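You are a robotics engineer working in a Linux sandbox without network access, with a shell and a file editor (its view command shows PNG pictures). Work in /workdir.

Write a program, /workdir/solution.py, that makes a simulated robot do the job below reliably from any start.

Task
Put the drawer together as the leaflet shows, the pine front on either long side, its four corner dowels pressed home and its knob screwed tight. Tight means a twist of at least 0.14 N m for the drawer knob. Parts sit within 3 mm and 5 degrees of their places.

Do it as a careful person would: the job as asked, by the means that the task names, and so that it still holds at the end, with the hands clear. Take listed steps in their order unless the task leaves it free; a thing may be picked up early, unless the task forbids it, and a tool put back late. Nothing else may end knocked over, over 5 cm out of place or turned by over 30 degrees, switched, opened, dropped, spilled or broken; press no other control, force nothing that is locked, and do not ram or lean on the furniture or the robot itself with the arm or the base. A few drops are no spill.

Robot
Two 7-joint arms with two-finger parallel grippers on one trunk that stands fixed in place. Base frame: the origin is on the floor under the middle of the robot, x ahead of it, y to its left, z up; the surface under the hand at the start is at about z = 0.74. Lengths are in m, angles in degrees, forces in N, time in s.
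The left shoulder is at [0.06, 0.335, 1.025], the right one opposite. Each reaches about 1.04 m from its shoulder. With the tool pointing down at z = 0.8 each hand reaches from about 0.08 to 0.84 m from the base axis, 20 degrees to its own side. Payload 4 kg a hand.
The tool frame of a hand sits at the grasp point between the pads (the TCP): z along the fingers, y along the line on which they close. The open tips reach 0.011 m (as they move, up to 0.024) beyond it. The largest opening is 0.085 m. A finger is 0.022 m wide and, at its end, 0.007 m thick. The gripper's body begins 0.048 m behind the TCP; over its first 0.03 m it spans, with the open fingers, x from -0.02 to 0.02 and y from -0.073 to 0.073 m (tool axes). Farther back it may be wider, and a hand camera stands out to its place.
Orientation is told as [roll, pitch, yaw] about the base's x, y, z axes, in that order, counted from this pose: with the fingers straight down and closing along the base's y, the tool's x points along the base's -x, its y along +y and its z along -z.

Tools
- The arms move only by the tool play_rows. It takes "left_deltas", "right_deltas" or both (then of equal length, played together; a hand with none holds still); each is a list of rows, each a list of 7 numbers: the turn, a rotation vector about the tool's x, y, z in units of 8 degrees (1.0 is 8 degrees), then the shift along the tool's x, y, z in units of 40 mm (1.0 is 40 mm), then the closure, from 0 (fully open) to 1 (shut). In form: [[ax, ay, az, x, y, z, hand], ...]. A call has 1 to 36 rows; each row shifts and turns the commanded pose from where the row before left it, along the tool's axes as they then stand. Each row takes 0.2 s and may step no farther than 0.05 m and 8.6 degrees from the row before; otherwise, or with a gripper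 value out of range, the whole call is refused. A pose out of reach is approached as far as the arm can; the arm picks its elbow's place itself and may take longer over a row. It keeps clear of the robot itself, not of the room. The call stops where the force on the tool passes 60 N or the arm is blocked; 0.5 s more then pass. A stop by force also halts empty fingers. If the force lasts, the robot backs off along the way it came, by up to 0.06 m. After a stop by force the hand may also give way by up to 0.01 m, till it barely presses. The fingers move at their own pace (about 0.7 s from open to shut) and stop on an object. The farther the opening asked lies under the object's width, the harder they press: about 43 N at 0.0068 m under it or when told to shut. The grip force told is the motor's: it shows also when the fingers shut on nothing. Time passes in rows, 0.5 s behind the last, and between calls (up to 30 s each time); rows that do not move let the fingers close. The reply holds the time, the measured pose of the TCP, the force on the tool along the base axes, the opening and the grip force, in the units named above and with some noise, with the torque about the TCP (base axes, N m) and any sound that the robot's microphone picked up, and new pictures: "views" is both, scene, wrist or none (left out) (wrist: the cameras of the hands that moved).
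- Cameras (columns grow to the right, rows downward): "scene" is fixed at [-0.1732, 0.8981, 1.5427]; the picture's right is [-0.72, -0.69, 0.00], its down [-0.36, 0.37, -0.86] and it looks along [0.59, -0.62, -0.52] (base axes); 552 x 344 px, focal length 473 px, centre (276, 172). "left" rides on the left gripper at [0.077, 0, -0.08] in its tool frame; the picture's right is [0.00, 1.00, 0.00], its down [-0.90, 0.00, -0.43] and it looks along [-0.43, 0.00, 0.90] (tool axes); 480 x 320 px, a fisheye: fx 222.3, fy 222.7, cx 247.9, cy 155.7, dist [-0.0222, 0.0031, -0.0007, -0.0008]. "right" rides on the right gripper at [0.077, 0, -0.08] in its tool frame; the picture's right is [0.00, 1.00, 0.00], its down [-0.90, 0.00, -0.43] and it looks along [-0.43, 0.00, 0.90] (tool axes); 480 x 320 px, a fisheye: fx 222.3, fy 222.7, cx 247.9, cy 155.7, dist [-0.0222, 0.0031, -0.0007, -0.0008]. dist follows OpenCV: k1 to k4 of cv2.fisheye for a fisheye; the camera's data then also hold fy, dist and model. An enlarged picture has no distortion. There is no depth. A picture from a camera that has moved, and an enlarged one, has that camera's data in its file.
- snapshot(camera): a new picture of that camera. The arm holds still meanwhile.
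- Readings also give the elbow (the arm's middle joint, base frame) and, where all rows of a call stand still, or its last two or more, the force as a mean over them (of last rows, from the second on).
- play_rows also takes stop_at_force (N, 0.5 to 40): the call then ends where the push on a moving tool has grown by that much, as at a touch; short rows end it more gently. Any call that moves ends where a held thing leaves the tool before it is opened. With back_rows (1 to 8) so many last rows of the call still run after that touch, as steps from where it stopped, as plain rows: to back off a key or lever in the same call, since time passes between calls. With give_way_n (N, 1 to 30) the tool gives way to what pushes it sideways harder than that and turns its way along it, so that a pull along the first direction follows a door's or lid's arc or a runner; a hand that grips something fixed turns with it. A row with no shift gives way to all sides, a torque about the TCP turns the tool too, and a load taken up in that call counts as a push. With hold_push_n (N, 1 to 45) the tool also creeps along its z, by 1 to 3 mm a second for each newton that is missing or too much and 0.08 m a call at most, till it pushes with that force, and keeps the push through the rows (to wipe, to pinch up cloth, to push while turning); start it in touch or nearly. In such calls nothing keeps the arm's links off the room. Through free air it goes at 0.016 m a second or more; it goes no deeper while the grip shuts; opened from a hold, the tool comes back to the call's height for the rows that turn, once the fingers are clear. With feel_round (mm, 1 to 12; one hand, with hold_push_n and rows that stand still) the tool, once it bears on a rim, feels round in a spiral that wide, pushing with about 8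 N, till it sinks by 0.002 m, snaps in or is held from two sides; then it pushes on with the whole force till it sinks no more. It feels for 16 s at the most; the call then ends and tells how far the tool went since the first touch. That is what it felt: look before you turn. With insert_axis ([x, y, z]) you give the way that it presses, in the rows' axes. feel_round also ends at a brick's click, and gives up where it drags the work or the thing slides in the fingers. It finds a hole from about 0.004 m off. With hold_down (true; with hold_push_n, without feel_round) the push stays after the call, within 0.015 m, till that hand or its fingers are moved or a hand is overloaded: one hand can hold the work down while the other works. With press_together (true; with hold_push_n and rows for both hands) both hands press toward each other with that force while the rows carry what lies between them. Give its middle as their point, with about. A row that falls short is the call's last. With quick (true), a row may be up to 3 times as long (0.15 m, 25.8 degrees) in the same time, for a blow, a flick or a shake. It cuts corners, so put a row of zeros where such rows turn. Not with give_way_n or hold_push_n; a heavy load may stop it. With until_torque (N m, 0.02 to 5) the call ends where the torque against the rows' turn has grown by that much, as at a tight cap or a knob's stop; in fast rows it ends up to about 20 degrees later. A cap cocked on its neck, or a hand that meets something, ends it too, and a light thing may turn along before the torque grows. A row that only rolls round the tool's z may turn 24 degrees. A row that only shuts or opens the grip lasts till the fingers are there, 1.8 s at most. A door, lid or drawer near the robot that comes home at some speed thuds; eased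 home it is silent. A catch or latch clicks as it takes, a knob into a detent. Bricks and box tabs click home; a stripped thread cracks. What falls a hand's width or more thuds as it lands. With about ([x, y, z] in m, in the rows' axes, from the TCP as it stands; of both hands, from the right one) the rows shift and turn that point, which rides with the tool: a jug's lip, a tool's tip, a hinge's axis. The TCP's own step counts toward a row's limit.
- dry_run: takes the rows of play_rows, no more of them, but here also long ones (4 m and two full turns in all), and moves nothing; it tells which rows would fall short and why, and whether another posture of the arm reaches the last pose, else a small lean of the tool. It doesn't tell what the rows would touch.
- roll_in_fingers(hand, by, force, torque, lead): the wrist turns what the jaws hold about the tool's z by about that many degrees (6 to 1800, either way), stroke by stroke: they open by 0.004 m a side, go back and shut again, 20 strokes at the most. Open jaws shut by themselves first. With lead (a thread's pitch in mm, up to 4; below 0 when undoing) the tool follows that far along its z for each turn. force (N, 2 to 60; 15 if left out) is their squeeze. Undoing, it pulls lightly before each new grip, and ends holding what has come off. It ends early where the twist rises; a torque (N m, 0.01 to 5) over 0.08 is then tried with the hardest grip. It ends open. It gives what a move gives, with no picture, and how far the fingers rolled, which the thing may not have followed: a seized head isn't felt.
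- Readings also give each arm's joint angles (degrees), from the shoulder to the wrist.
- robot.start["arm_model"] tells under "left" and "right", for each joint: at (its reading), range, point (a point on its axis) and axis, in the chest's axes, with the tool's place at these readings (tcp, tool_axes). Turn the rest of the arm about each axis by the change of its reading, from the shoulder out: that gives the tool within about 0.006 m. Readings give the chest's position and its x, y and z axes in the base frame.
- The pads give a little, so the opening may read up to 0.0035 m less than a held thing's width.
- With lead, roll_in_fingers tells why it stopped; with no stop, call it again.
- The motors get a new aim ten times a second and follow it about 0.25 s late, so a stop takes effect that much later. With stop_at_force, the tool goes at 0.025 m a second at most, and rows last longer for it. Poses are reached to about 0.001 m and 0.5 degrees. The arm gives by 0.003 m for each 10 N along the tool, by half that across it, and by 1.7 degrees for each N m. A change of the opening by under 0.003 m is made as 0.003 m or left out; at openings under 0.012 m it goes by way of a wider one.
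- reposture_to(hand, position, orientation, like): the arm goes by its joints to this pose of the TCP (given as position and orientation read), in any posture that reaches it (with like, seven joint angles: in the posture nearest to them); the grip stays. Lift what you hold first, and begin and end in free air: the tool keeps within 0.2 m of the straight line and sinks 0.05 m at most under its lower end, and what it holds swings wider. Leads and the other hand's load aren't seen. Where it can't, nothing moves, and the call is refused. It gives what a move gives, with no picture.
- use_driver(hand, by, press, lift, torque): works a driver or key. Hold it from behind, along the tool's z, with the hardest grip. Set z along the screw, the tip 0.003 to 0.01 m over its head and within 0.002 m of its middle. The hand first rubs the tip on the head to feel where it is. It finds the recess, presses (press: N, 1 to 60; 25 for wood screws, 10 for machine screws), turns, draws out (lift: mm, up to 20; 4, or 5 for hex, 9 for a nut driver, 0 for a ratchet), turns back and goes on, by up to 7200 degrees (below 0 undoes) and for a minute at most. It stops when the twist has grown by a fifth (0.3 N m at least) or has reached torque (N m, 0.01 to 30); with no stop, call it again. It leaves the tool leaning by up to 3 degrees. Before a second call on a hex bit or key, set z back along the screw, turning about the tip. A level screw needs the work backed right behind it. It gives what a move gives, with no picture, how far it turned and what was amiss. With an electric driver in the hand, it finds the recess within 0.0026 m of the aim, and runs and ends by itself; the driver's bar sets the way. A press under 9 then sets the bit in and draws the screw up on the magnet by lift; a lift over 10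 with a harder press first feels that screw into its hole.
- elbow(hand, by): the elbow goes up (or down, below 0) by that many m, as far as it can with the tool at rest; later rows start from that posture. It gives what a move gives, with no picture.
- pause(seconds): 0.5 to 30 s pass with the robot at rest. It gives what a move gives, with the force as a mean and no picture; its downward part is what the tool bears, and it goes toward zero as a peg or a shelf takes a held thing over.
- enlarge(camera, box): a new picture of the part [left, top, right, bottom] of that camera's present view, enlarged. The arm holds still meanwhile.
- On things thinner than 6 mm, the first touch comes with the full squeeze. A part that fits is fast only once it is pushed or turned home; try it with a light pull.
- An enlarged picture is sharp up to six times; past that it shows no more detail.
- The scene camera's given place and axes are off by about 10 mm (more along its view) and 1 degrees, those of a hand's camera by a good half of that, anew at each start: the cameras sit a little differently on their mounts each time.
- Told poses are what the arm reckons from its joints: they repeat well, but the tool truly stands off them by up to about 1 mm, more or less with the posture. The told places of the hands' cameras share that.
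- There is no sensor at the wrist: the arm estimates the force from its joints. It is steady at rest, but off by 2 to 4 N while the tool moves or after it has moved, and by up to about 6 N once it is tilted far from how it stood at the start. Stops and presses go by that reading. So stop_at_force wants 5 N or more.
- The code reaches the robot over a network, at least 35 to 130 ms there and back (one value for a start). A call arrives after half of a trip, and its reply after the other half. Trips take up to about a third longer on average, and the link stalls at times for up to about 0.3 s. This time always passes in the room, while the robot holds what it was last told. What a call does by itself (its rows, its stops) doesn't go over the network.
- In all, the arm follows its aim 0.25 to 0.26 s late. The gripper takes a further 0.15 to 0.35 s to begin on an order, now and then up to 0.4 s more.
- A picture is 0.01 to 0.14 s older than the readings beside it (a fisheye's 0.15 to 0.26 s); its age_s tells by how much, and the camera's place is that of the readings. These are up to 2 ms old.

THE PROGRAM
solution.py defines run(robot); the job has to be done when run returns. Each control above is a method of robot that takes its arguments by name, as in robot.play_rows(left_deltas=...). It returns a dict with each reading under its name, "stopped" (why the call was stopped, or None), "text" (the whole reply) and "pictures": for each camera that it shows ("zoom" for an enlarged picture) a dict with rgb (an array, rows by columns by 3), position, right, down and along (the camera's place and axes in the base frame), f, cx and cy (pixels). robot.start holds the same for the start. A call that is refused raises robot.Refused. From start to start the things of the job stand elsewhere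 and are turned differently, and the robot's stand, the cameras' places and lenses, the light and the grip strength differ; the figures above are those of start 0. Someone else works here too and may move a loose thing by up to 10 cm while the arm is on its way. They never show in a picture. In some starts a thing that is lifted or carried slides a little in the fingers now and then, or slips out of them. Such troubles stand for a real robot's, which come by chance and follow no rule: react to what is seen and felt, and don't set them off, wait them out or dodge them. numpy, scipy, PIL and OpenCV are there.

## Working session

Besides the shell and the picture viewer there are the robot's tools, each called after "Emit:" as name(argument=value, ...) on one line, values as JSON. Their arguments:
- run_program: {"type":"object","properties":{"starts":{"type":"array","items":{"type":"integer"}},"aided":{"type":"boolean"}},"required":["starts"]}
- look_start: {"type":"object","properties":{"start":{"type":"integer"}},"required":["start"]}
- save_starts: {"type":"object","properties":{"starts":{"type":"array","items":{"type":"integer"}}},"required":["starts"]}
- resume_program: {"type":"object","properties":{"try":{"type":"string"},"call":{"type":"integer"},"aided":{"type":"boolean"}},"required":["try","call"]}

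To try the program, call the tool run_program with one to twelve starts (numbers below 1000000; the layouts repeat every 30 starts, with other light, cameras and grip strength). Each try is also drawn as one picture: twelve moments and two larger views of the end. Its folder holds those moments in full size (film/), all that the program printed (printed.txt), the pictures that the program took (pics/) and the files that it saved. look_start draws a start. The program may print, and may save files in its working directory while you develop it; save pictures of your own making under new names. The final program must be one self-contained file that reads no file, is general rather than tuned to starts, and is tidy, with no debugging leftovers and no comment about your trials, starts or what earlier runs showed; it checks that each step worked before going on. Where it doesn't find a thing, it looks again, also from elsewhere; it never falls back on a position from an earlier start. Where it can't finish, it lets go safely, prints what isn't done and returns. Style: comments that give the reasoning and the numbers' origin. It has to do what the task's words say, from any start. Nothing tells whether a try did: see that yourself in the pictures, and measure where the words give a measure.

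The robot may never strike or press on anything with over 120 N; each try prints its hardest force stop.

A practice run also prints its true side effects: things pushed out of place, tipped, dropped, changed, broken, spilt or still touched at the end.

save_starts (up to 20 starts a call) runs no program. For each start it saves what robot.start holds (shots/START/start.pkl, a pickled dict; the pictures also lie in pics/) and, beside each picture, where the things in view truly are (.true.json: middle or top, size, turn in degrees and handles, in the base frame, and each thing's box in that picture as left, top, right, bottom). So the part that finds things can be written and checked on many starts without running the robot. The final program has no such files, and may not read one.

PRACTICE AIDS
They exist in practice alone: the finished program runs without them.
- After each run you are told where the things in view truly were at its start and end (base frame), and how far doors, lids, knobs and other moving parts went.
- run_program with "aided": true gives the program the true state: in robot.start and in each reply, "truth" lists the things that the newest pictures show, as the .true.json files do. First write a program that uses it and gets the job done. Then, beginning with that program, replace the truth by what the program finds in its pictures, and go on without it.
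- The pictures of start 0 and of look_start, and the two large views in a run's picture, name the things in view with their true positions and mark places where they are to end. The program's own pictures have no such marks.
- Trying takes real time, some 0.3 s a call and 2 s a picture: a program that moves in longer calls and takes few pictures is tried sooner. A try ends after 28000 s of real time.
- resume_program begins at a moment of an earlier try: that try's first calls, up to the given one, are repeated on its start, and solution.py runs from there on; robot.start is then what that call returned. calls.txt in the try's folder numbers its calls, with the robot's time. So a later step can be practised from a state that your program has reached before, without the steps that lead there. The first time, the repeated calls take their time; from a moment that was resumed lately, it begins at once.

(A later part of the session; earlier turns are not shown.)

View /workdir/pics/m1.png

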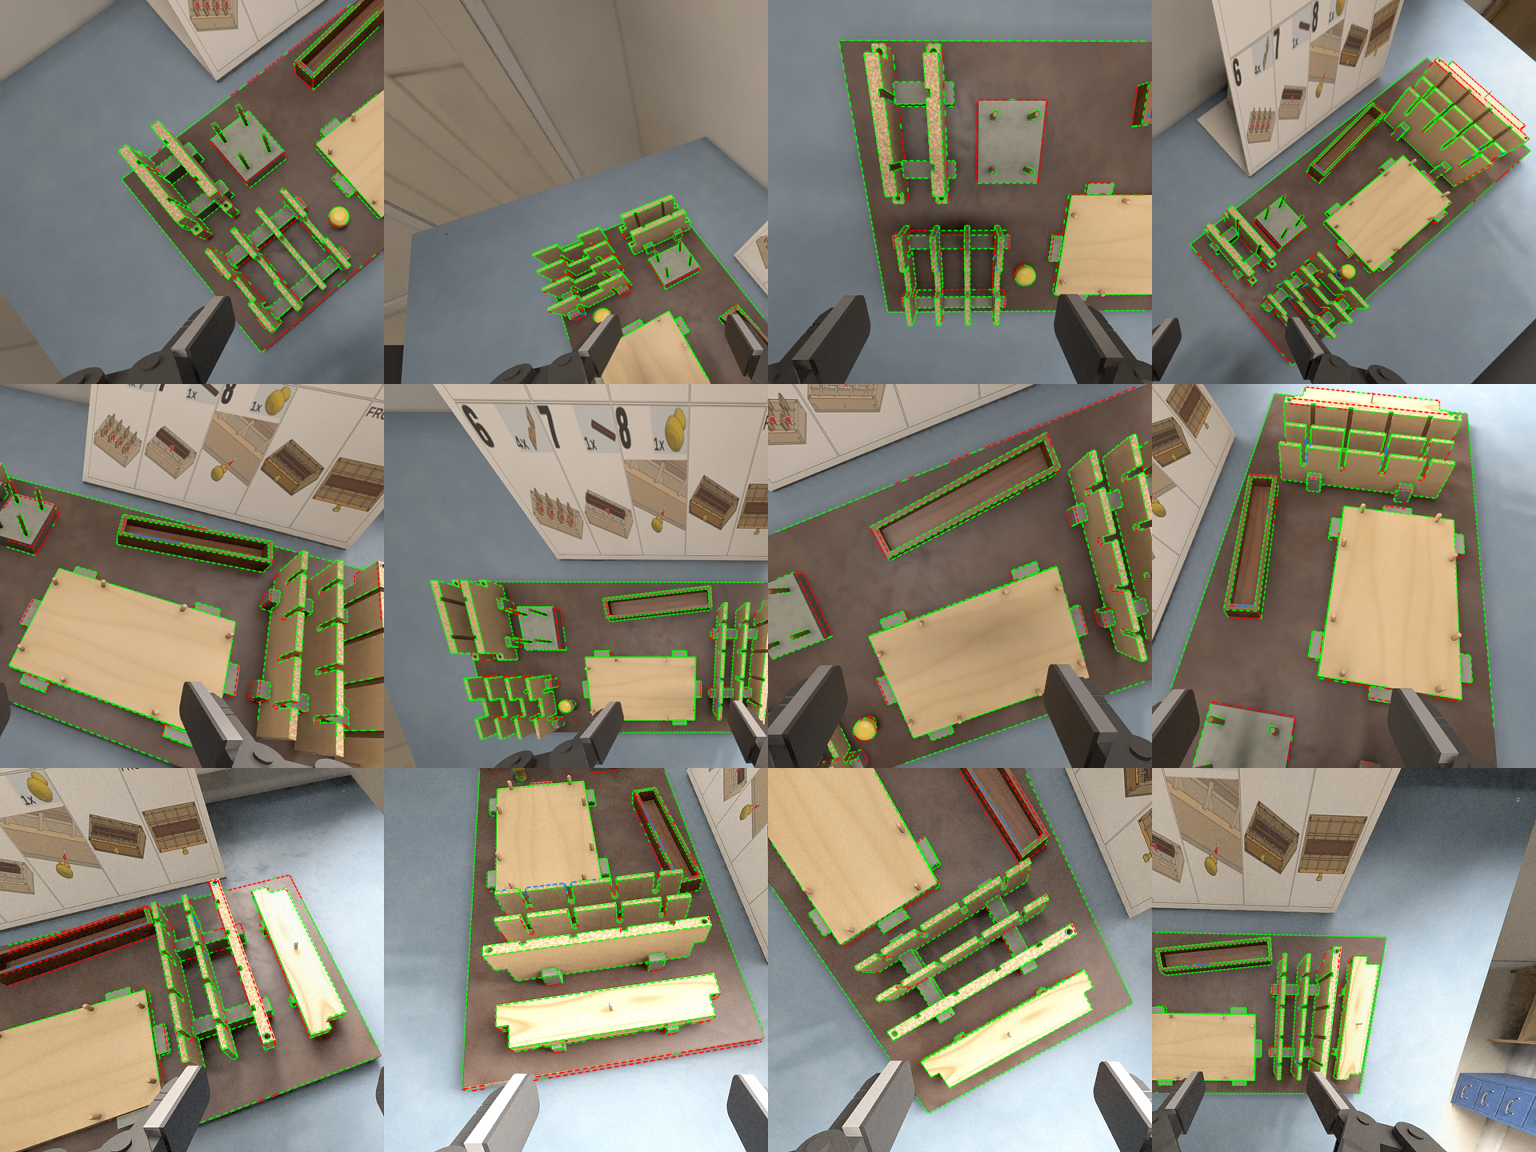

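```bash
cd /workdir && ls . src dev && wc -l src/*.py && cat src/a_geom.py src/b_hand.py
```

```text
.:
dev
mk.sh
pics
runs
shots
solution.py
src
start0
summ.py
summ2.py

dev:
base.py
base2.py
cal1.pkl
dbg.py
e1.py
e2.py
e3.py
e4.py
lib.py
mock.py
mont.py
p1.py
t1.py
t10.py
t11.py
t12.py
t2.py
t3.py
t4.py
t5.py
t6.py
t7.py
t8.py
t9.py
vis0.py

src:
a_geom.py
b_hand.py
c_shapes.py
d_vision.py
e_plan.py
g_scene.py
   68 src/a_geom.py
  126 src/b_hand.py
  182 src/c_shapes.py
  187 src/d_vision.py
  215 src/e_plan.py
  203 src/g_scene.py
  981 total
import itertools
from collections import namedtuple
from copy import copy
from functools import cached_property, lru_cache

import cv2
import numpy as np
from numpy.linalg import inv, norm
from scipy.ndimage import gaussian_filter1d
from scipy.optimize import least_squares
from scipy.spatial.transform import Rotation

MM = 0.001


# ---------------------------------------------------------------- poses (4 x 4 matrices, metres)

def shift(x=0.0, y=0.0, z=0.0):
    pose = np.eye(4)
    pose[:3, 3] = x, y, z
    return pose


def spin(vector):
    """The turn by a rotation vector in degrees."""
    pose = np.eye(4)
    pose[:3, :3] = Rotation.from_rotvec(np.radians(vector)).as_matrix()
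    return pose


def turn(axis, degrees):
    return spin(np.eye(3)["xyz".index(axis)] * degrees)


def spin_of(pose):
    return np.degrees(Rotation.from_matrix(pose[:3, :3]).as_rotvec())


def up(height):
    return shift(z=height)


def carry(pose, points):
    return np.asarray(points, float) @ pose[:3, :3].T + pose[:3, 3]


def about(point, pose):
    """The motion `pose`, done about `point` instead of the origin."""
    return shift(*point) @ pose @ shift(*-np.asarray(point))


def swing(a, b):
    """Rotation vector (degrees) of the shortest turn from direction a to direction b."""
    axis = np.cross(a, b)
    return axis / (norm(axis) + 1e-12) * np.degrees(np.arctan2(norm(axis), np.dot(a, b)))


def heading(vector):
    return np.degrees(np.arctan2(vector[1], vector[0]))


def wrap(degrees, period=360):
    return (degrees + period / 2) % period - period / 2


def aiming(point, bearing, tilt=0.0):
    """Tool at `point`, fingers down, its camera toward `bearing`; `tilt` raises the camera."""
    return shift(*point) @ turn("z", bearing) @ turn("x", 180) @ turn("y", tilt)


# ---------------------------------------------------------------- the arms

OPENING = 0.085     # largest opening of the jaws
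UPPER_ARM, FOREARM, WRIST = 0.421, 0.314, 0.31     # shoulder - elbow - wrist - TCP, from the arm model
CAMERA = shift(0.077, 0, -0.08) @ turn("y", -25.5) @ turn("z", 90)      # its axes: right, down, along


class Hand:
    """One arm. `aim` mirrors the pose that the robot was last told, since rows are relative."""

    def __init__(self, robot, readings, name):
        self.robot, self.readings, self.name = robot, readings, name
        self.side = 1 if name == "left" else -1
        self.shoulder = np.array([0.06, 0.335 * self.side, 1.025])
        self.mount = np.eye(4)      # the camera's true place on the hand, from its nominal one
        self.bias = np.zeros(3)     # what makes the two arms' reckonings agree
        self.failures = []          # tool poses that did not work
        self.aim = self.pose
        self.closure = 0.0
        self.heard = ""

    def call(self, control, **arguments):
        reply = getattr(self.robot, control)(**arguments)
        self.readings.update(reply)
        self.heard += " ".join(line for line in reply["text"].splitlines() if "heard" in line)
        return reply

    @property
    def pose(self):
        angles = Rotation.from_euler("xyz", self.readings[self.name + "_orientation"], degrees=True)
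        return shift(*self.bias + self.readings[self.name + "_position"]) @ spin(np.degrees(angles.as_rotvec())) @ turn("y", 180)

    @property
    def width(self):
        return self.readings[self.name + "_width"]

    @property
    def force(self):
        return np.array(self.readings[self.name + "_wrist_force"])

    @property
    def moment(self):
        return np.array(self.readings[self.name + "_moment"])

    def miss(self, goal):
        """How far the tool stands from `goal`: shift (m) and turn (degrees), base axes."""
        pose = self.pose
        return pose[:3, 3] - goal[:3, 3], spin_of(pose @ inv(goal))

    def shunned(self, poses):
        """A cost for poses like those that failed, so that the next attempt is a different one."""
        return sum(3 * np.exp(-(((poses - failure) * [4, 4, 4, 60]) ** 2).sum((-1, -2))) for failure in self.failures)

    def rows(self, goals, step, degrees):
        """Rows through `goals`, and the aim after each. The robot rounds a row to 0.1 mm, so
        the same is done here and the remainder goes into the next row."""
        rows, aims = [], [self.aim]
        for start, goal in zip([self.aim, *goals], goals):
            way, twist = goal[:3, 3] - start[:3, 3], spin_of(inv(start) @ goal)
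            count = int(max(1, np.ceil(max(norm(way) / step, norm(twist) / degrees) - 0.02)))
            for part in np.arange(1, count + 1) / count:
                delta = inv(aims[-1]) @ shift(*way * part) @ start @ spin(twist * part)
                move, rotate = np.round(delta[:3, 3], 4), np.round(spin_of(delta), 2)
                rows.append([*map(float, rotate / 8), *map(float, move / 0.04), self.closure])
                aims.append(aims[-1] @ shift(*move) @ spin(rotate))
        return rows, aims

    def go(self, *goals, step=0.04, degrees=8, rest=0, width=None, **options):
        """Moves through `goals`, then stands for `rest` rows. Returns why it was stopped, or None."""
        if width is not None:
            self.closure = float(np.clip(1 - width / OPENING, 0, 1))
        rows, aims = self.rows([*goals, *[goals[-1]] * rest], step, degrees)
        for first in range(0, len(rows), 36):
            stopped = self.call("play_rows", **{self.name + "_deltas": rows[first:first + 36]}, **options)["stopped"]
            if stopped:
                self.aim = self.pose
                return stopped
        self.aim = aims[-1]
        return None

    def jaws(self, width):
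        return self.go(self.aim, width=width)

    def settle(self, goal, within=0.4 * MM, tries=3):
        """Goes to `goal` in free air and works off what joint friction leaves (up to 1 mm)."""
        stopped = self.go(goal, rest=2)
        for _ in range(tries):
            off, twisted = self.miss(goal)
            if stopped or (abs(off).max() < within and abs(twisted).max() < 0.25):
                break
            self.aim = self.aim @ inv(goal) @ self.pose
            stopped = self.go(goal, rest=2)
        return stopped

    def withdraw(self, height):
        """Goes straight up out of a contact, and takes the aim from where the tool then rests."""
        stopped = self.go(up(height) @ self.aim, step=0.02, rest=2)
        self.aim = self.pose
        return stopped

    def reposture(self, goal):
        angles = Rotation.from_matrix((goal @ turn("y", 180))[:3, :3]).as_euler("xyz", degrees=True)
        self.call("reposture_to", hand=self.name, position=(goal[:3, 3] - self.bias).tolist(), orientation=angles.tolist())
        self.aim = self.pose

    def split(self, pose):
        """A pose as (place, lean from straight down, bearing of the camera). The last joint is at
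        its middle when the camera faces away from the shoulder, so the bearing is unwrapped there."""
        lean = swing([0, 0, -1], pose[:3, 2])
        neutral = heading(pose[:3, 3] - self.shoulder)
        bearing = neutral + wrap(heading((spin(-lean) @ pose)[:3, 0]) - neutral)
        return np.r_[pose[:3, 3], lean, bearing]

    def route(self, start, goal):
        """Poses from `start` to `goal` that turn the wrist the way round that its last joint allows."""
        a, b = self.split(start), self.split(goal)
        count = int(np.ceil(max(norm(b[:3] - a[:3]) / 0.04, (norm(b[3:6] - a[3:6]) + abs(b[6] - a[6])) / 8, 1)))
        steps = [a + (b - a) * part for part in np.arange(1, count + 1) / count]
        return [shift(*s[:3]) @ spin(s[3:6]) @ aiming([0, 0, 0], s[6]) for s in steps]

    def travel(self, goal, height=0.0, **options):
        """Rises to `height`, crosses over and comes down on `goal`."""
        start, end = (up(max(0.0, height - pose[2, 3])) @ pose for pose in (self.aim, goal))
        return self.go(start, *self.route(start, end), goal, **options)
```

```bash
cd /workdir && cat src/c_shapes.py
```

```text
# ---------------------------------------------------------------- shapes (given in mm, kept in m)

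def box(size, x=0.0, y=0.0, z=0.0):
    return np.array([x, y, z]) + np.outer([-0.5, 0.5], size)


def span(x, y, z):
    return np.sort(np.transpose([x, y, z]), axis=0).astype(float)


def inside(boxes, points, margin=0.0):
    points = np.asarray(points)[..., None, :]
    return ((points > boxes[:, 0] - margin) & (points < boxes[:, 1] + margin)).all(-1).any(-1)


def skin(boxes, spacing):
    """Points on the faces of the boxes."""
    points = [np.zeros((0, 3))]
    for low, high in boxes:
        ticks = [np.linspace(a, b, int(np.ceil((b - a) / spacing)) + 1) for a, b in zip(low, high)]
        grid = np.stack(np.meshgrid(*ticks), -1).reshape(-1, 3)
        points.append(grid[((grid == low) | (grid == high)).any(1)])
    return np.vstack(points)


def circle(radius, z, count):
    angles = np.linspace(0, 2 * np.pi, count + 1)
    return np.c_[radius * np.cos(angles), radius * np.sin(angles), np.full(count + 1, z)]


class Blocks:
    """Boxes less cuts. `holes` are (x, y, z, diameter) of bores' mouths, `pegs` only hide things."""

    def __init__(self, stuff, blocks, cuts=(), holes=(), pegs=(), turns=(0,)):
        self.stuff, self.twins = stuff, [turn("z", angle) for angle in turns]
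        blocks, cuts, self.pegs = (np.reshape(b, (-1, 2, 3)) * MM for b in (blocks, cuts, pegs))
        self.bounds = np.array([blocks.min((0, 1)), blocks.max((0, 1))])
        planes = [np.unique(np.round(np.r_[blocks, cuts][..., a], 6)) for a in range(3)]
        cells = np.stack(np.meshgrid(*[(p[1:] + p[:-1]) / 2 for p in planes], indexing="ij"), -1)
        solid = inside(blocks, cells) & ~inside(cuts, cells)
        self.boxes = self.merged(solid.copy(), planes) if len(cuts) else blocks
        self.lines, self.corners = self.outer_edges(solid, planes)
        self.pieces = np.vstack([self.cut_up(*line) for line in self.lines])
        for x, y, z, diameter in holes:
            rim = (circle(diameter / 2, z, 10) + [x, y, 0]) * MM
            self.pieces = np.r_[self.pieces, np.stack([rim[:-1], rim[1:]], 1)]
        self.marks = np.arange(len(self.pieces)) >= len(self.pieces) - 10 * len(holes)

    @cached_property
    def points(self):
        return skin(self.boxes, 2 * MM)

    @cached_property
    def surface(self):
        return np.r_[self.points, skin(self.pegs, 2 * MM)]

    @staticmethod
    def merged(solid, planes):
        boxes = []
        while solid.any():
            low = np.argwhere(solid)[0]
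            high = low + 1
            for step in np.eye(3, dtype=int):
                while (high + step <= solid.shape).all() and solid[tuple(map(slice, low, high + step))].all():
                    high = high + step
            solid[tuple(map(slice, low, high))] = False
            boxes.append([[p[i] for p, i in zip(planes, end)] for end in (low, high)])
        return np.array(boxes)

    @staticmethod
    def outer_edges(solid, planes):
        """Grid lines with just one solid cell round them, and the normals of their two faces."""
        lines, corners = [], []
        for a in range(3):
            order = [a, (a + 1) % 3, (a + 2) % 3]
            cells = np.pad(solid.transpose(order), 1).astype(int)
            quarters = {(i, j): cells[:, i:cells.shape[1] - 1 + i, j:cells.shape[2] - 1 + j] for i in (0, 1) for j in (0, 1)}
            for (i, j), quarter in quarters.items():
                steps = np.diff(quarter * (sum(quarters.values()) == 1), axis=0).transpose(1, 2, 0)
                for first, last in zip(np.argwhere(steps > 0), np.argwhere(steps < 0)):
                    lines.append([[planes[k][np.roll(end, 1)[order.index(k)]] for k in range(3)] for end in (first, last)])
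                    corners.append([np.eye(3)[order[1]] * (1 - 2 * i), np.eye(3)[order[2]] * (1 - 2 * j)])
        return np.array(lines), np.array(corners)

    @staticmethod
    def cut_up(a, b):
        """Pieces of up to 8 mm: long enough to average the chipboard's speckle out."""
        ends = np.linspace(a, b, int(np.ceil(norm(b - a) / (8 * MM))) + 1)
        return np.stack([ends[:-1], ends[1:]], 1)

    def outline(self, eye):
        return self.pieces, self.marks


class Turned:
    """A body of revolution about z, from (z, radius) pairs."""

    def __init__(self, stuff, profile, reversible=False):
        self.stuff = stuff
        self.twins = [turn("z", angle) @ turn("x", flip) for angle in range(0, 360, 15) for flip in (0, 180)[:1 + reversible]]
        z, radius = np.transpose(profile) * MM
        self.levels = np.unique(np.r_[z, np.arange(z[0], z[-1], MM)].round(6))
        self.radii = np.interp(self.levels, z, radius)
        self.points = self.surface = np.vstack([circle(r, level, 36) for level, r in zip(self.levels, self.radii)])
        self.bounds = np.array([self.points.min(0), self.points.max(0)])
        self.pegs, self.boxes = self.bounds[None], np.zeros((0, 2, 3))
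        self.profile = z, radius

    def outline(self, eye):
        """The silhouette from `eye`: rims and grazing lines, less what lies before or behind a cross-section."""
        z, radius = self.profile
        rims = [circle(r, level, 8 + int(r / MM)) for level, r in zip(z, radius)]
        pieces = [np.stack([rim[:-1], rim[1:]], 1) for rim in rims]
        ends = [np.c_[rim[:-1, :2] + rim[1:, :2]] for rim in rims]
        for rim, middle, r in zip(pieces, ends, radius):     # tangents instead of chords
            rim[..., :2] *= (2 * r / norm(middle, axis=1))[:, None, None]
        for k in range(len(z) - 1):
            slope = (radius[k + 1] - radius[k]) / (z[k + 1] - z[k])
            cosine = (radius[k] + slope * (eye[2] - z[k])) / (norm(eye[:2]) + 1e-9)
            if abs(cosine) < 1 and z[k + 1] - z[k] > 2 * MM:
                for angle in np.arctan2(eye[1], eye[0]) + np.array([-1, 1]) * np.arccos(cosine):
                    pieces.append(Blocks.cut_up(*[np.array([radius[j] * np.cos(angle), radius[j] * np.sin(angle), z[j]]) for j in (k, k + 1)]))
        pieces = np.vstack(pieces)
        rays = pieces.mean(1) - eye
        crossings = eye[:2] + rays[:, None, :2] * ((self.levels - eye[2]) / (rays[:, 2:] + 1e-12))[..., None]
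        free = (norm(crossings, axis=2) > self.radii - 0.1 * MM).all(1)
        return pieces[free], np.zeros(free.sum(), bool)


# The kit, as measured in enlarged pictures. Panels: x along them, y through them (grooves at +y), z up.
def grooves(places):
    return [box([6.7, 4, 48], x, 4) for x in places]


def long_wall(stuff, pegs=()):
    return Blocks(stuff, box([230, 12, 48]), grooves([-76, -26, 26, 76]) + [box([12.3, 12, 24], s * 108.85, 0, -12) for s in (-1, 1)],
                  [(s * 109, 0, 24, 6.3) for s in (-1, 1)], pegs)


SIDE = Blocks("wood", box([140, 12, 48]), grooves([-30, 30]) + [box([12.3, 12, 24], s * 63.85, 0, 12) for s in (-1, 1)],
              [(s * 64, 0, 0, 6.4) for s in (-1, 1)])
BACK = long_wall("wood")
FRONT = long_wall("pine", box([5, 11, 5], y=-11.5))
LONG = Blocks("wood", box([213, 6, 44]), [box([6.7, 6, 22.5], x, 0, 10.75) for x in (-76, -26, 26, 76)], turns=(0, 180))
SHORT = Blocks("wood", box([123, 6, 44]), [box([37.9, 6, 16], z=14)] + [box([6.7, 6, 22.5], x, 0, -10.75) for x in (-30, 30)],
               turns=(0, 180))
TROUGH = Blocks("walnut", box([203, 37, 18]), box([193, 27, 14], z=2), turns=(0, 180))
DOWEL = Turned("walnut", [(-21.5, 1.8), (-20, 3), (20, 3), (21.5, 1.8)], reversible=True)
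KNOB = Turned("yellow", [(-12, 8), (-9, 8), (-8, 6.5), (-1, 6.5), (2, 13), (9, 13), (12, 7)])

# The drawer's frame has its origin on top of the bottom's middle, x away from the robot.
SIGNS = [(1, 1), (-1, 1), (-1, -1), (1, -1)]
BOTTOM = Blocks("wood", box([140, 230, 9], z=-4.5),
                pegs=[box([6, 6, 10], sx * x, sy * y, 5) for x, y in ((64, 51), (47, 109)) for sx, sy in SIGNS])

# The board's frame is the drawer's when the bottom lies in the middle of its stops.
BOARD = Blocks("board", span([-105, 215], [-360, 360], [-24, -9]))
RACKS = Blocks("rack", [box([12, 30, 6], sx * 77, sy * 81, -6) for sx, sy in SIGNS] + [box([36, 12, 6], 0, s * 122, -6) for s in (-1, 1)]
               + [span([x - 9, x + 9], y, [-9, 9]) for x, y in ((-5, (-256, -146)), (115, (-256, -146)), (100, (251, 331)),
                                                                 (170, (251, 331)), (-75, (187, 329)), (15, (187, 329)))]
               + [span([x - 6, x + 6], [-338, -282], [-9, 3]) for x in (-5, 115)] + [span([85, 165], [158, 228], [-9, 6])],
               [span([-20, 130], [y - t, y + t], [-6, 9]) for y, t in ((-240, 6.7), (-198, 3.7), (-160, 3.7))]
               + [span([85, 185], [y - 6.7, y + 6.7], [-6, 9]) for y in (267, 315)]
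               + [span([-90, 30], [y - 3.7, y + 3.7], [-6, 9]) for y in (201, 239, 277, 315)])


def place(x, y, z, yaw=0):
    return shift(x * MM, y * MM, z * MM) @ turn("z", yaw)


class Thing:
    def __init__(self, name, shape, pose):
        self.name, self.shape, self.pose = name, shape, pose

    def at(self, pose):
        return Thing(self.name, self.shape, pose)

    @property
    def middle(self):
        return self.pose[:3, 3]
```

```bash
cd /workdir && cat src/d_vision.py
```

```text
# ---------------------------------------------------------------- pictures and edge fitting

class View:
    """A picture of a hand's camera, the camera's true pose, and the hands that it may show."""

    def __init__(self, picture, hand, hands):
        self.picture, self.tool, self.name = picture, hand.pose, hand.name
        self.image = picture["rgb"].astype(np.float32)
        self.hands = [Thing(h.name, hull_at(h.width), h.pose) for h in hands]
        # The place is reckoned from the tool's reading, since that is what the moves go by.
        u, _, v = np.linalg.svd(np.c_[picture["right"], picture["down"], picture["along"]])
        self.camera = self.tool @ CAMERA
        self.camera[:3, :3] = u @ v
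        self.camera = self.tool @ hand.mount @ inv(self.tool) @ self.camera

    def through(self, camera):
        view = copy(self)
        view.camera = camera
        return view

    @property
    def eye(self):
        return self.camera[:3, 3]

    def project(self, points):
        local, lens = (np.asarray(points) - self.eye) @ self.camera[:3, :3], self.picture
        if lens.get("model") == "fisheye":
            radius = norm(local[..., :2], axis=-1, keepdims=True) + 1e-12
            angle = np.arctan2(radius, local[..., 2:])
            flat = local[..., :2] / radius * angle * np.polyval([*lens["dist"][::-1], 1], angle ** 2)
        else:
            flat = local[..., :2] / np.maximum(local[..., 2:], 1e-3)
        return flat * [lens["f"], lens.get("fy", lens["f"])] + [lens["cx"], lens["cy"]]

    def shows(self, pixels, margin=3):
        within = ((pixels > margin) & (pixels < np.array(self.image.shape[1::-1]) - margin)).all(-1)
        if self.picture.get("model") == "fisheye":       # the lens's circle ends about a radian from its axis
            within &= norm(pixels - [self.picture["cx"], self.picture["cy"]], axis=-1) < 0.95 * self.picture["f"]
        return within

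    def sample(self, pixels):
        grid = (pixels.reshape(len(pixels), -1, 2) - 0.5).astype(np.float32)
        return cv2.remap(self.image, grid, None, cv2.INTER_LINEAR, borderMode=cv2.BORDER_REPLICATE).reshape(*pixels.shape[:-1], 3)


def cast(things, eye, rays):
    """What unit rays meet first: distance, index of the thing (-1: none), face normal (0: a peg)."""
    depth, who, facing = np.full(len(rays), np.inf), np.full(len(rays), -1), np.zeros((len(rays), 3))
    for index, thing in enumerate(things):
        boxes = np.r_[thing.shape.boxes, thing.shape.pegs] - carry(inv(thing.pose), eye)
        slopes = 1 / (rays @ thing.pose[:3, :3] + 1e-12)
        a, b = boxes.min((0, 1)) * slopes, boxes.max((0, 1)) * slopes
        live = np.flatnonzero(np.maximum(np.minimum(a, b).max(1), 0) < np.minimum(np.maximum(a, b).min(1), depth))
        if not len(live):
            continue
        a, b = boxes[:, 0] * slopes[live, None], boxes[:, 1] * slopes[live, None]
        entry = np.minimum(a, b)
        near = entry.max(2)
        near[(near > np.maximum(a, b).min(2)) | (near < 0)] = np.inf
        first = near.argmin(1)
        rows = np.flatnonzero(near.min(1) < depth[live])
        hit, first = live[rows], first[rows]
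        depth[hit], who[hit] = near[rows, first], index
        facing[hit] = thing.pose[:3, :3].T[entry[rows, first].argmax(1)] * (first < len(thing.shape.boxes))[:, None]
    return depth, who, facing


def unit(vectors):
    return vectors / (norm(vectors, axis=-1, keepdims=True) + 1e-12)


class Edges:
    """The edges of `things` that a view should show, and the steps of colour found across each."""

    def __init__(self, view, things, others):
        self.view = view
        outlines = [thing.shape.outline(carry(inv(thing.pose), view.eye)) for thing in things]
        ends = np.vstack([carry(thing.pose, pieces) for thing, (pieces, _) in zip(things, outlines)])
        marks = np.concatenate([marks for _, marks in outlines])
        owner = np.repeat(np.arange(len(things)), [len(pieces) for pieces, _ in outlines])
        pixels = view.project(ends)
        keep = view.shows(pixels).all(1) & (norm(pixels[:, 1] - pixels[:, 0], axis=1) > 1.5)
        ends, marks, owner, pixels = ends[keep], marks[keep], owner[keep], pixels[keep]
        points, along = ends.mean(1), pixels[:, 1] - pixels[:, 0]
        middle, across = view.project(points), unit(along[:, ::-1] * [-1, 1])
        # pixels across the edge for each metre that the point moves
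        gain = np.stack([((view.project(points + step) - middle) * across).sum(1) for step in np.eye(3) * 1e-5], 1) * 1e5

        # What lies a pixel to either side tells whether the edge is in sight and how strong it should be.
        round_ones = np.array([isinstance(thing.shape, Turned) for thing in things])
        scene = [thing for thing, is_round in zip(things, round_ones) if not is_round] + list(others) + view.hands
        aside = gain / (gain ** 2).sum(1, keepdims=True)
        depth, who, facing = cast(scene, view.eye, unit(np.r_[points - aside, points + aside] - view.eye))
        depth, who, facing = depth.reshape(2, -1), who.reshape(2, -1), facing.reshape(2, -1, 3)
        stuff = np.array([thing.shape.stuff for thing in scene] + ["table"])[who]
        distance = norm(points - view.eye, axis=1)
        behind = depth - distance
        slack = 0.3 * MM + 3 * norm(aside, axis=1)
        own = who == (np.cumsum(~round_ones) - 1)[owner]
        flush = (stuff[0] == stuff[1]) & ((facing[0] * facing[1]).sum(1) ** 2 > 0.97)
        weight = np.where(stuff[0] != stuff[1], 1.0, np.where(flush, 0.25 * (abs(np.subtract(*np.minimum(behind, 1))) > 4 * slack), 0.6))
        weight = np.where(marks, 1.0, weight) * (own & (abs(behind) < 4 * slack)).any(0) * ((behind > -slack) | own & (behind > -4 * slack)).all(0) * (behind > -slack).any(0)
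        weight = np.where(round_ones[owner], 1.0 * (behind > -slack).all(0), weight)
        weight *= ~((who >= 0) & ~facing.any(2)).any(0) | round_ones[owner] & (behind > 0).all(0)
        weight *= np.minimum(norm(ends[:, 1] - ends[:, 0], axis=1) / (6 * MM), 1) ** 0.5 * np.minimum(norm(along, axis=1) / 6, 1)
        keep = weight > 0
        self.points, self.gain, self.weight, self.owner = points[keep], gain[keep], weight[keep], owner[keep]
        self.middle, self.along, self.across = middle[keep], along[keep], across[keep]
        self.stuff, self.own = stuff[:, keep], own[:, keep]

    def lever(self, frame):
        """Pixels across each edge for a shift (m) along and a turn (degrees) about the axes of `frame`."""
        moment = np.radians(np.cross(self.points - frame[:3, 3], self.gain))
        return np.c_[self.gain @ frame[:3, :3], moment @ frame[:3, :3]]

    def measure(self, reach, count=4):
        """Offsets (pixels) and strengths (0 to 1) of the clearest steps within `reach` of each edge."""
        if not len(reach):
            return np.zeros((2, 0, count))
        offsets = np.arange(-np.ceil(reach.max()) - 3, np.ceil(reach.max()) + 4)
        lengthwise = np.linspace(-0.4, 0.4, 9)[:, None, None] * self.along[:, None, None]
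        profile = self.view.sample(self.middle[:, None, None] + lengthwise + offsets[:, None] * self.across[:, None, None]).mean(1)
        slope = norm(gaussian_filter1d(profile, 1.0, axis=1, order=1, mode="nearest"), axis=2)
        contrast = slope / (norm(gaussian_filter1d(profile, 2.0, axis=1, mode="nearest"), axis=2) + 40)
        before, at, after = slope[:, :-2], slope[:, 1:-1], slope[:, 2:]
        where = offsets[1:-1] + 0.5 * (before - after) / np.minimum(before - 2 * at + after, -1e-6)
        strength = contrast[:, 1:-1] ** 2 / (contrast[:, 1:-1] ** 2 + 0.03 ** 2)
        strength *= (at >= before) & (at > after) & (abs(where) < reach[:, None])
        best = np.argsort(-strength, axis=1)[:, :count]
        return np.stack([np.take_along_axis(np.clip(where, -99, 99), best, 1), np.take_along_axis(strength, best, 1)])


def moved(frame, motion):
    return frame @ shift(*motion[:3]) @ spin(motion[3:]) @ inv(frame)


def agreement(shifts, offsets, strengths, tolerance):
    """For edges moved by `shifts` pixels: how well the best step of each agrees, and where it lies."""
    fits = strengths * np.exp(-0.5 * ((offsets - shifts[..., None]) / tolerance[..., None]) ** 2)
    best = fits.argmax(-1)
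    return np.take_along_axis(fits, best[..., None], -1)[..., 0], offsets[np.arange(len(offsets)), best]


def solve(lever, weight, offsets, strengths, prior, starts):
    """The motion (in standard deviations, expected at `prior`) that lays the edges on the steps.
    Parallel edges lie close, so it starts from many guesses, each with a tolerance that shrinks."""
    guesses = np.random.default_rng(0).normal(size=(starts, lever.shape[1]))
    guesses[0] = 0
    wide = np.maximum(0.3 * norm(lever, axis=1), 1.0) if starts > 1 else np.ones(len(lever))
    squares = (lever[:, :, None] * lever[:, None]).reshape(len(lever), -1)
    for share in (1, 1, 0.7, 0.7, 0.4, 0.4, 0.2, 0, 0, 0):
        tolerance = wide ** share * 0.8
        fits, targets = agreement(guesses @ lever.T, offsets, strengths, tolerance)
        trust = weight * fits / tolerance ** 2
        normal = (trust @ squares).reshape(len(guesses), *[lever.shape[1]] * 2) + np.eye(lever.shape[1])
        scores = fits @ weight - 0.5 * ((guesses - prior) ** 2).sum(1)
        guesses = np.linalg.solve(normal, ((trust * targets) @ lever + prior)[..., None])[..., 0]
    return guesses[scores.argmax()]


def fit(things, others, views, frame, doubt, starts=40):
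    """The rigid motion that lays `things` on the views. `doubt`: the standard deviations of its
    shift (mm) along and its turn (degrees) about the axes of `frame`."""
    doubt = np.asarray(doubt, float) * [MM, MM, MM, 1, 1, 1]
    total = np.zeros(6)
    for breadth, tries in ((1.0, starts), (0.3, starts // 4 + 1), (0.0, 1)):
        edges = [Edges(view, [thing.at(moved(frame, total * doubt) @ thing.pose) for thing in things], others) for view in views]
        levers = [e.lever(moved(frame, total * doubt) @ frame) * doubt for e in edges]
        if sum(map(len, levers)) < 6:
            break
        steps = np.concatenate([e.measure(np.clip(2.5 * breadth * norm(lever, axis=1), 3, 50)) for e, lever in zip(edges, levers)], 1)
        total += solve(np.vstack(levers), np.concatenate([e.weight for e in edges]), *steps, -total, tries)
    return moved(frame, total * doubt)


def evidence(things, others, views):
    """The weight of the edges that should show, and the share of it that does."""
    seen = expected = 0.0
    for view in views:
        edges = Edges(view, things, others)
        zero = np.zeros(len(edges.weight))
        if len(zero):
            seen += agreement(zero, *edges.measure(zero + 3), zero + 1.0)[0] @ edges.weight
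            expected += edges.weight.sum()
    return expected, seen / (expected + 1e-9)
```

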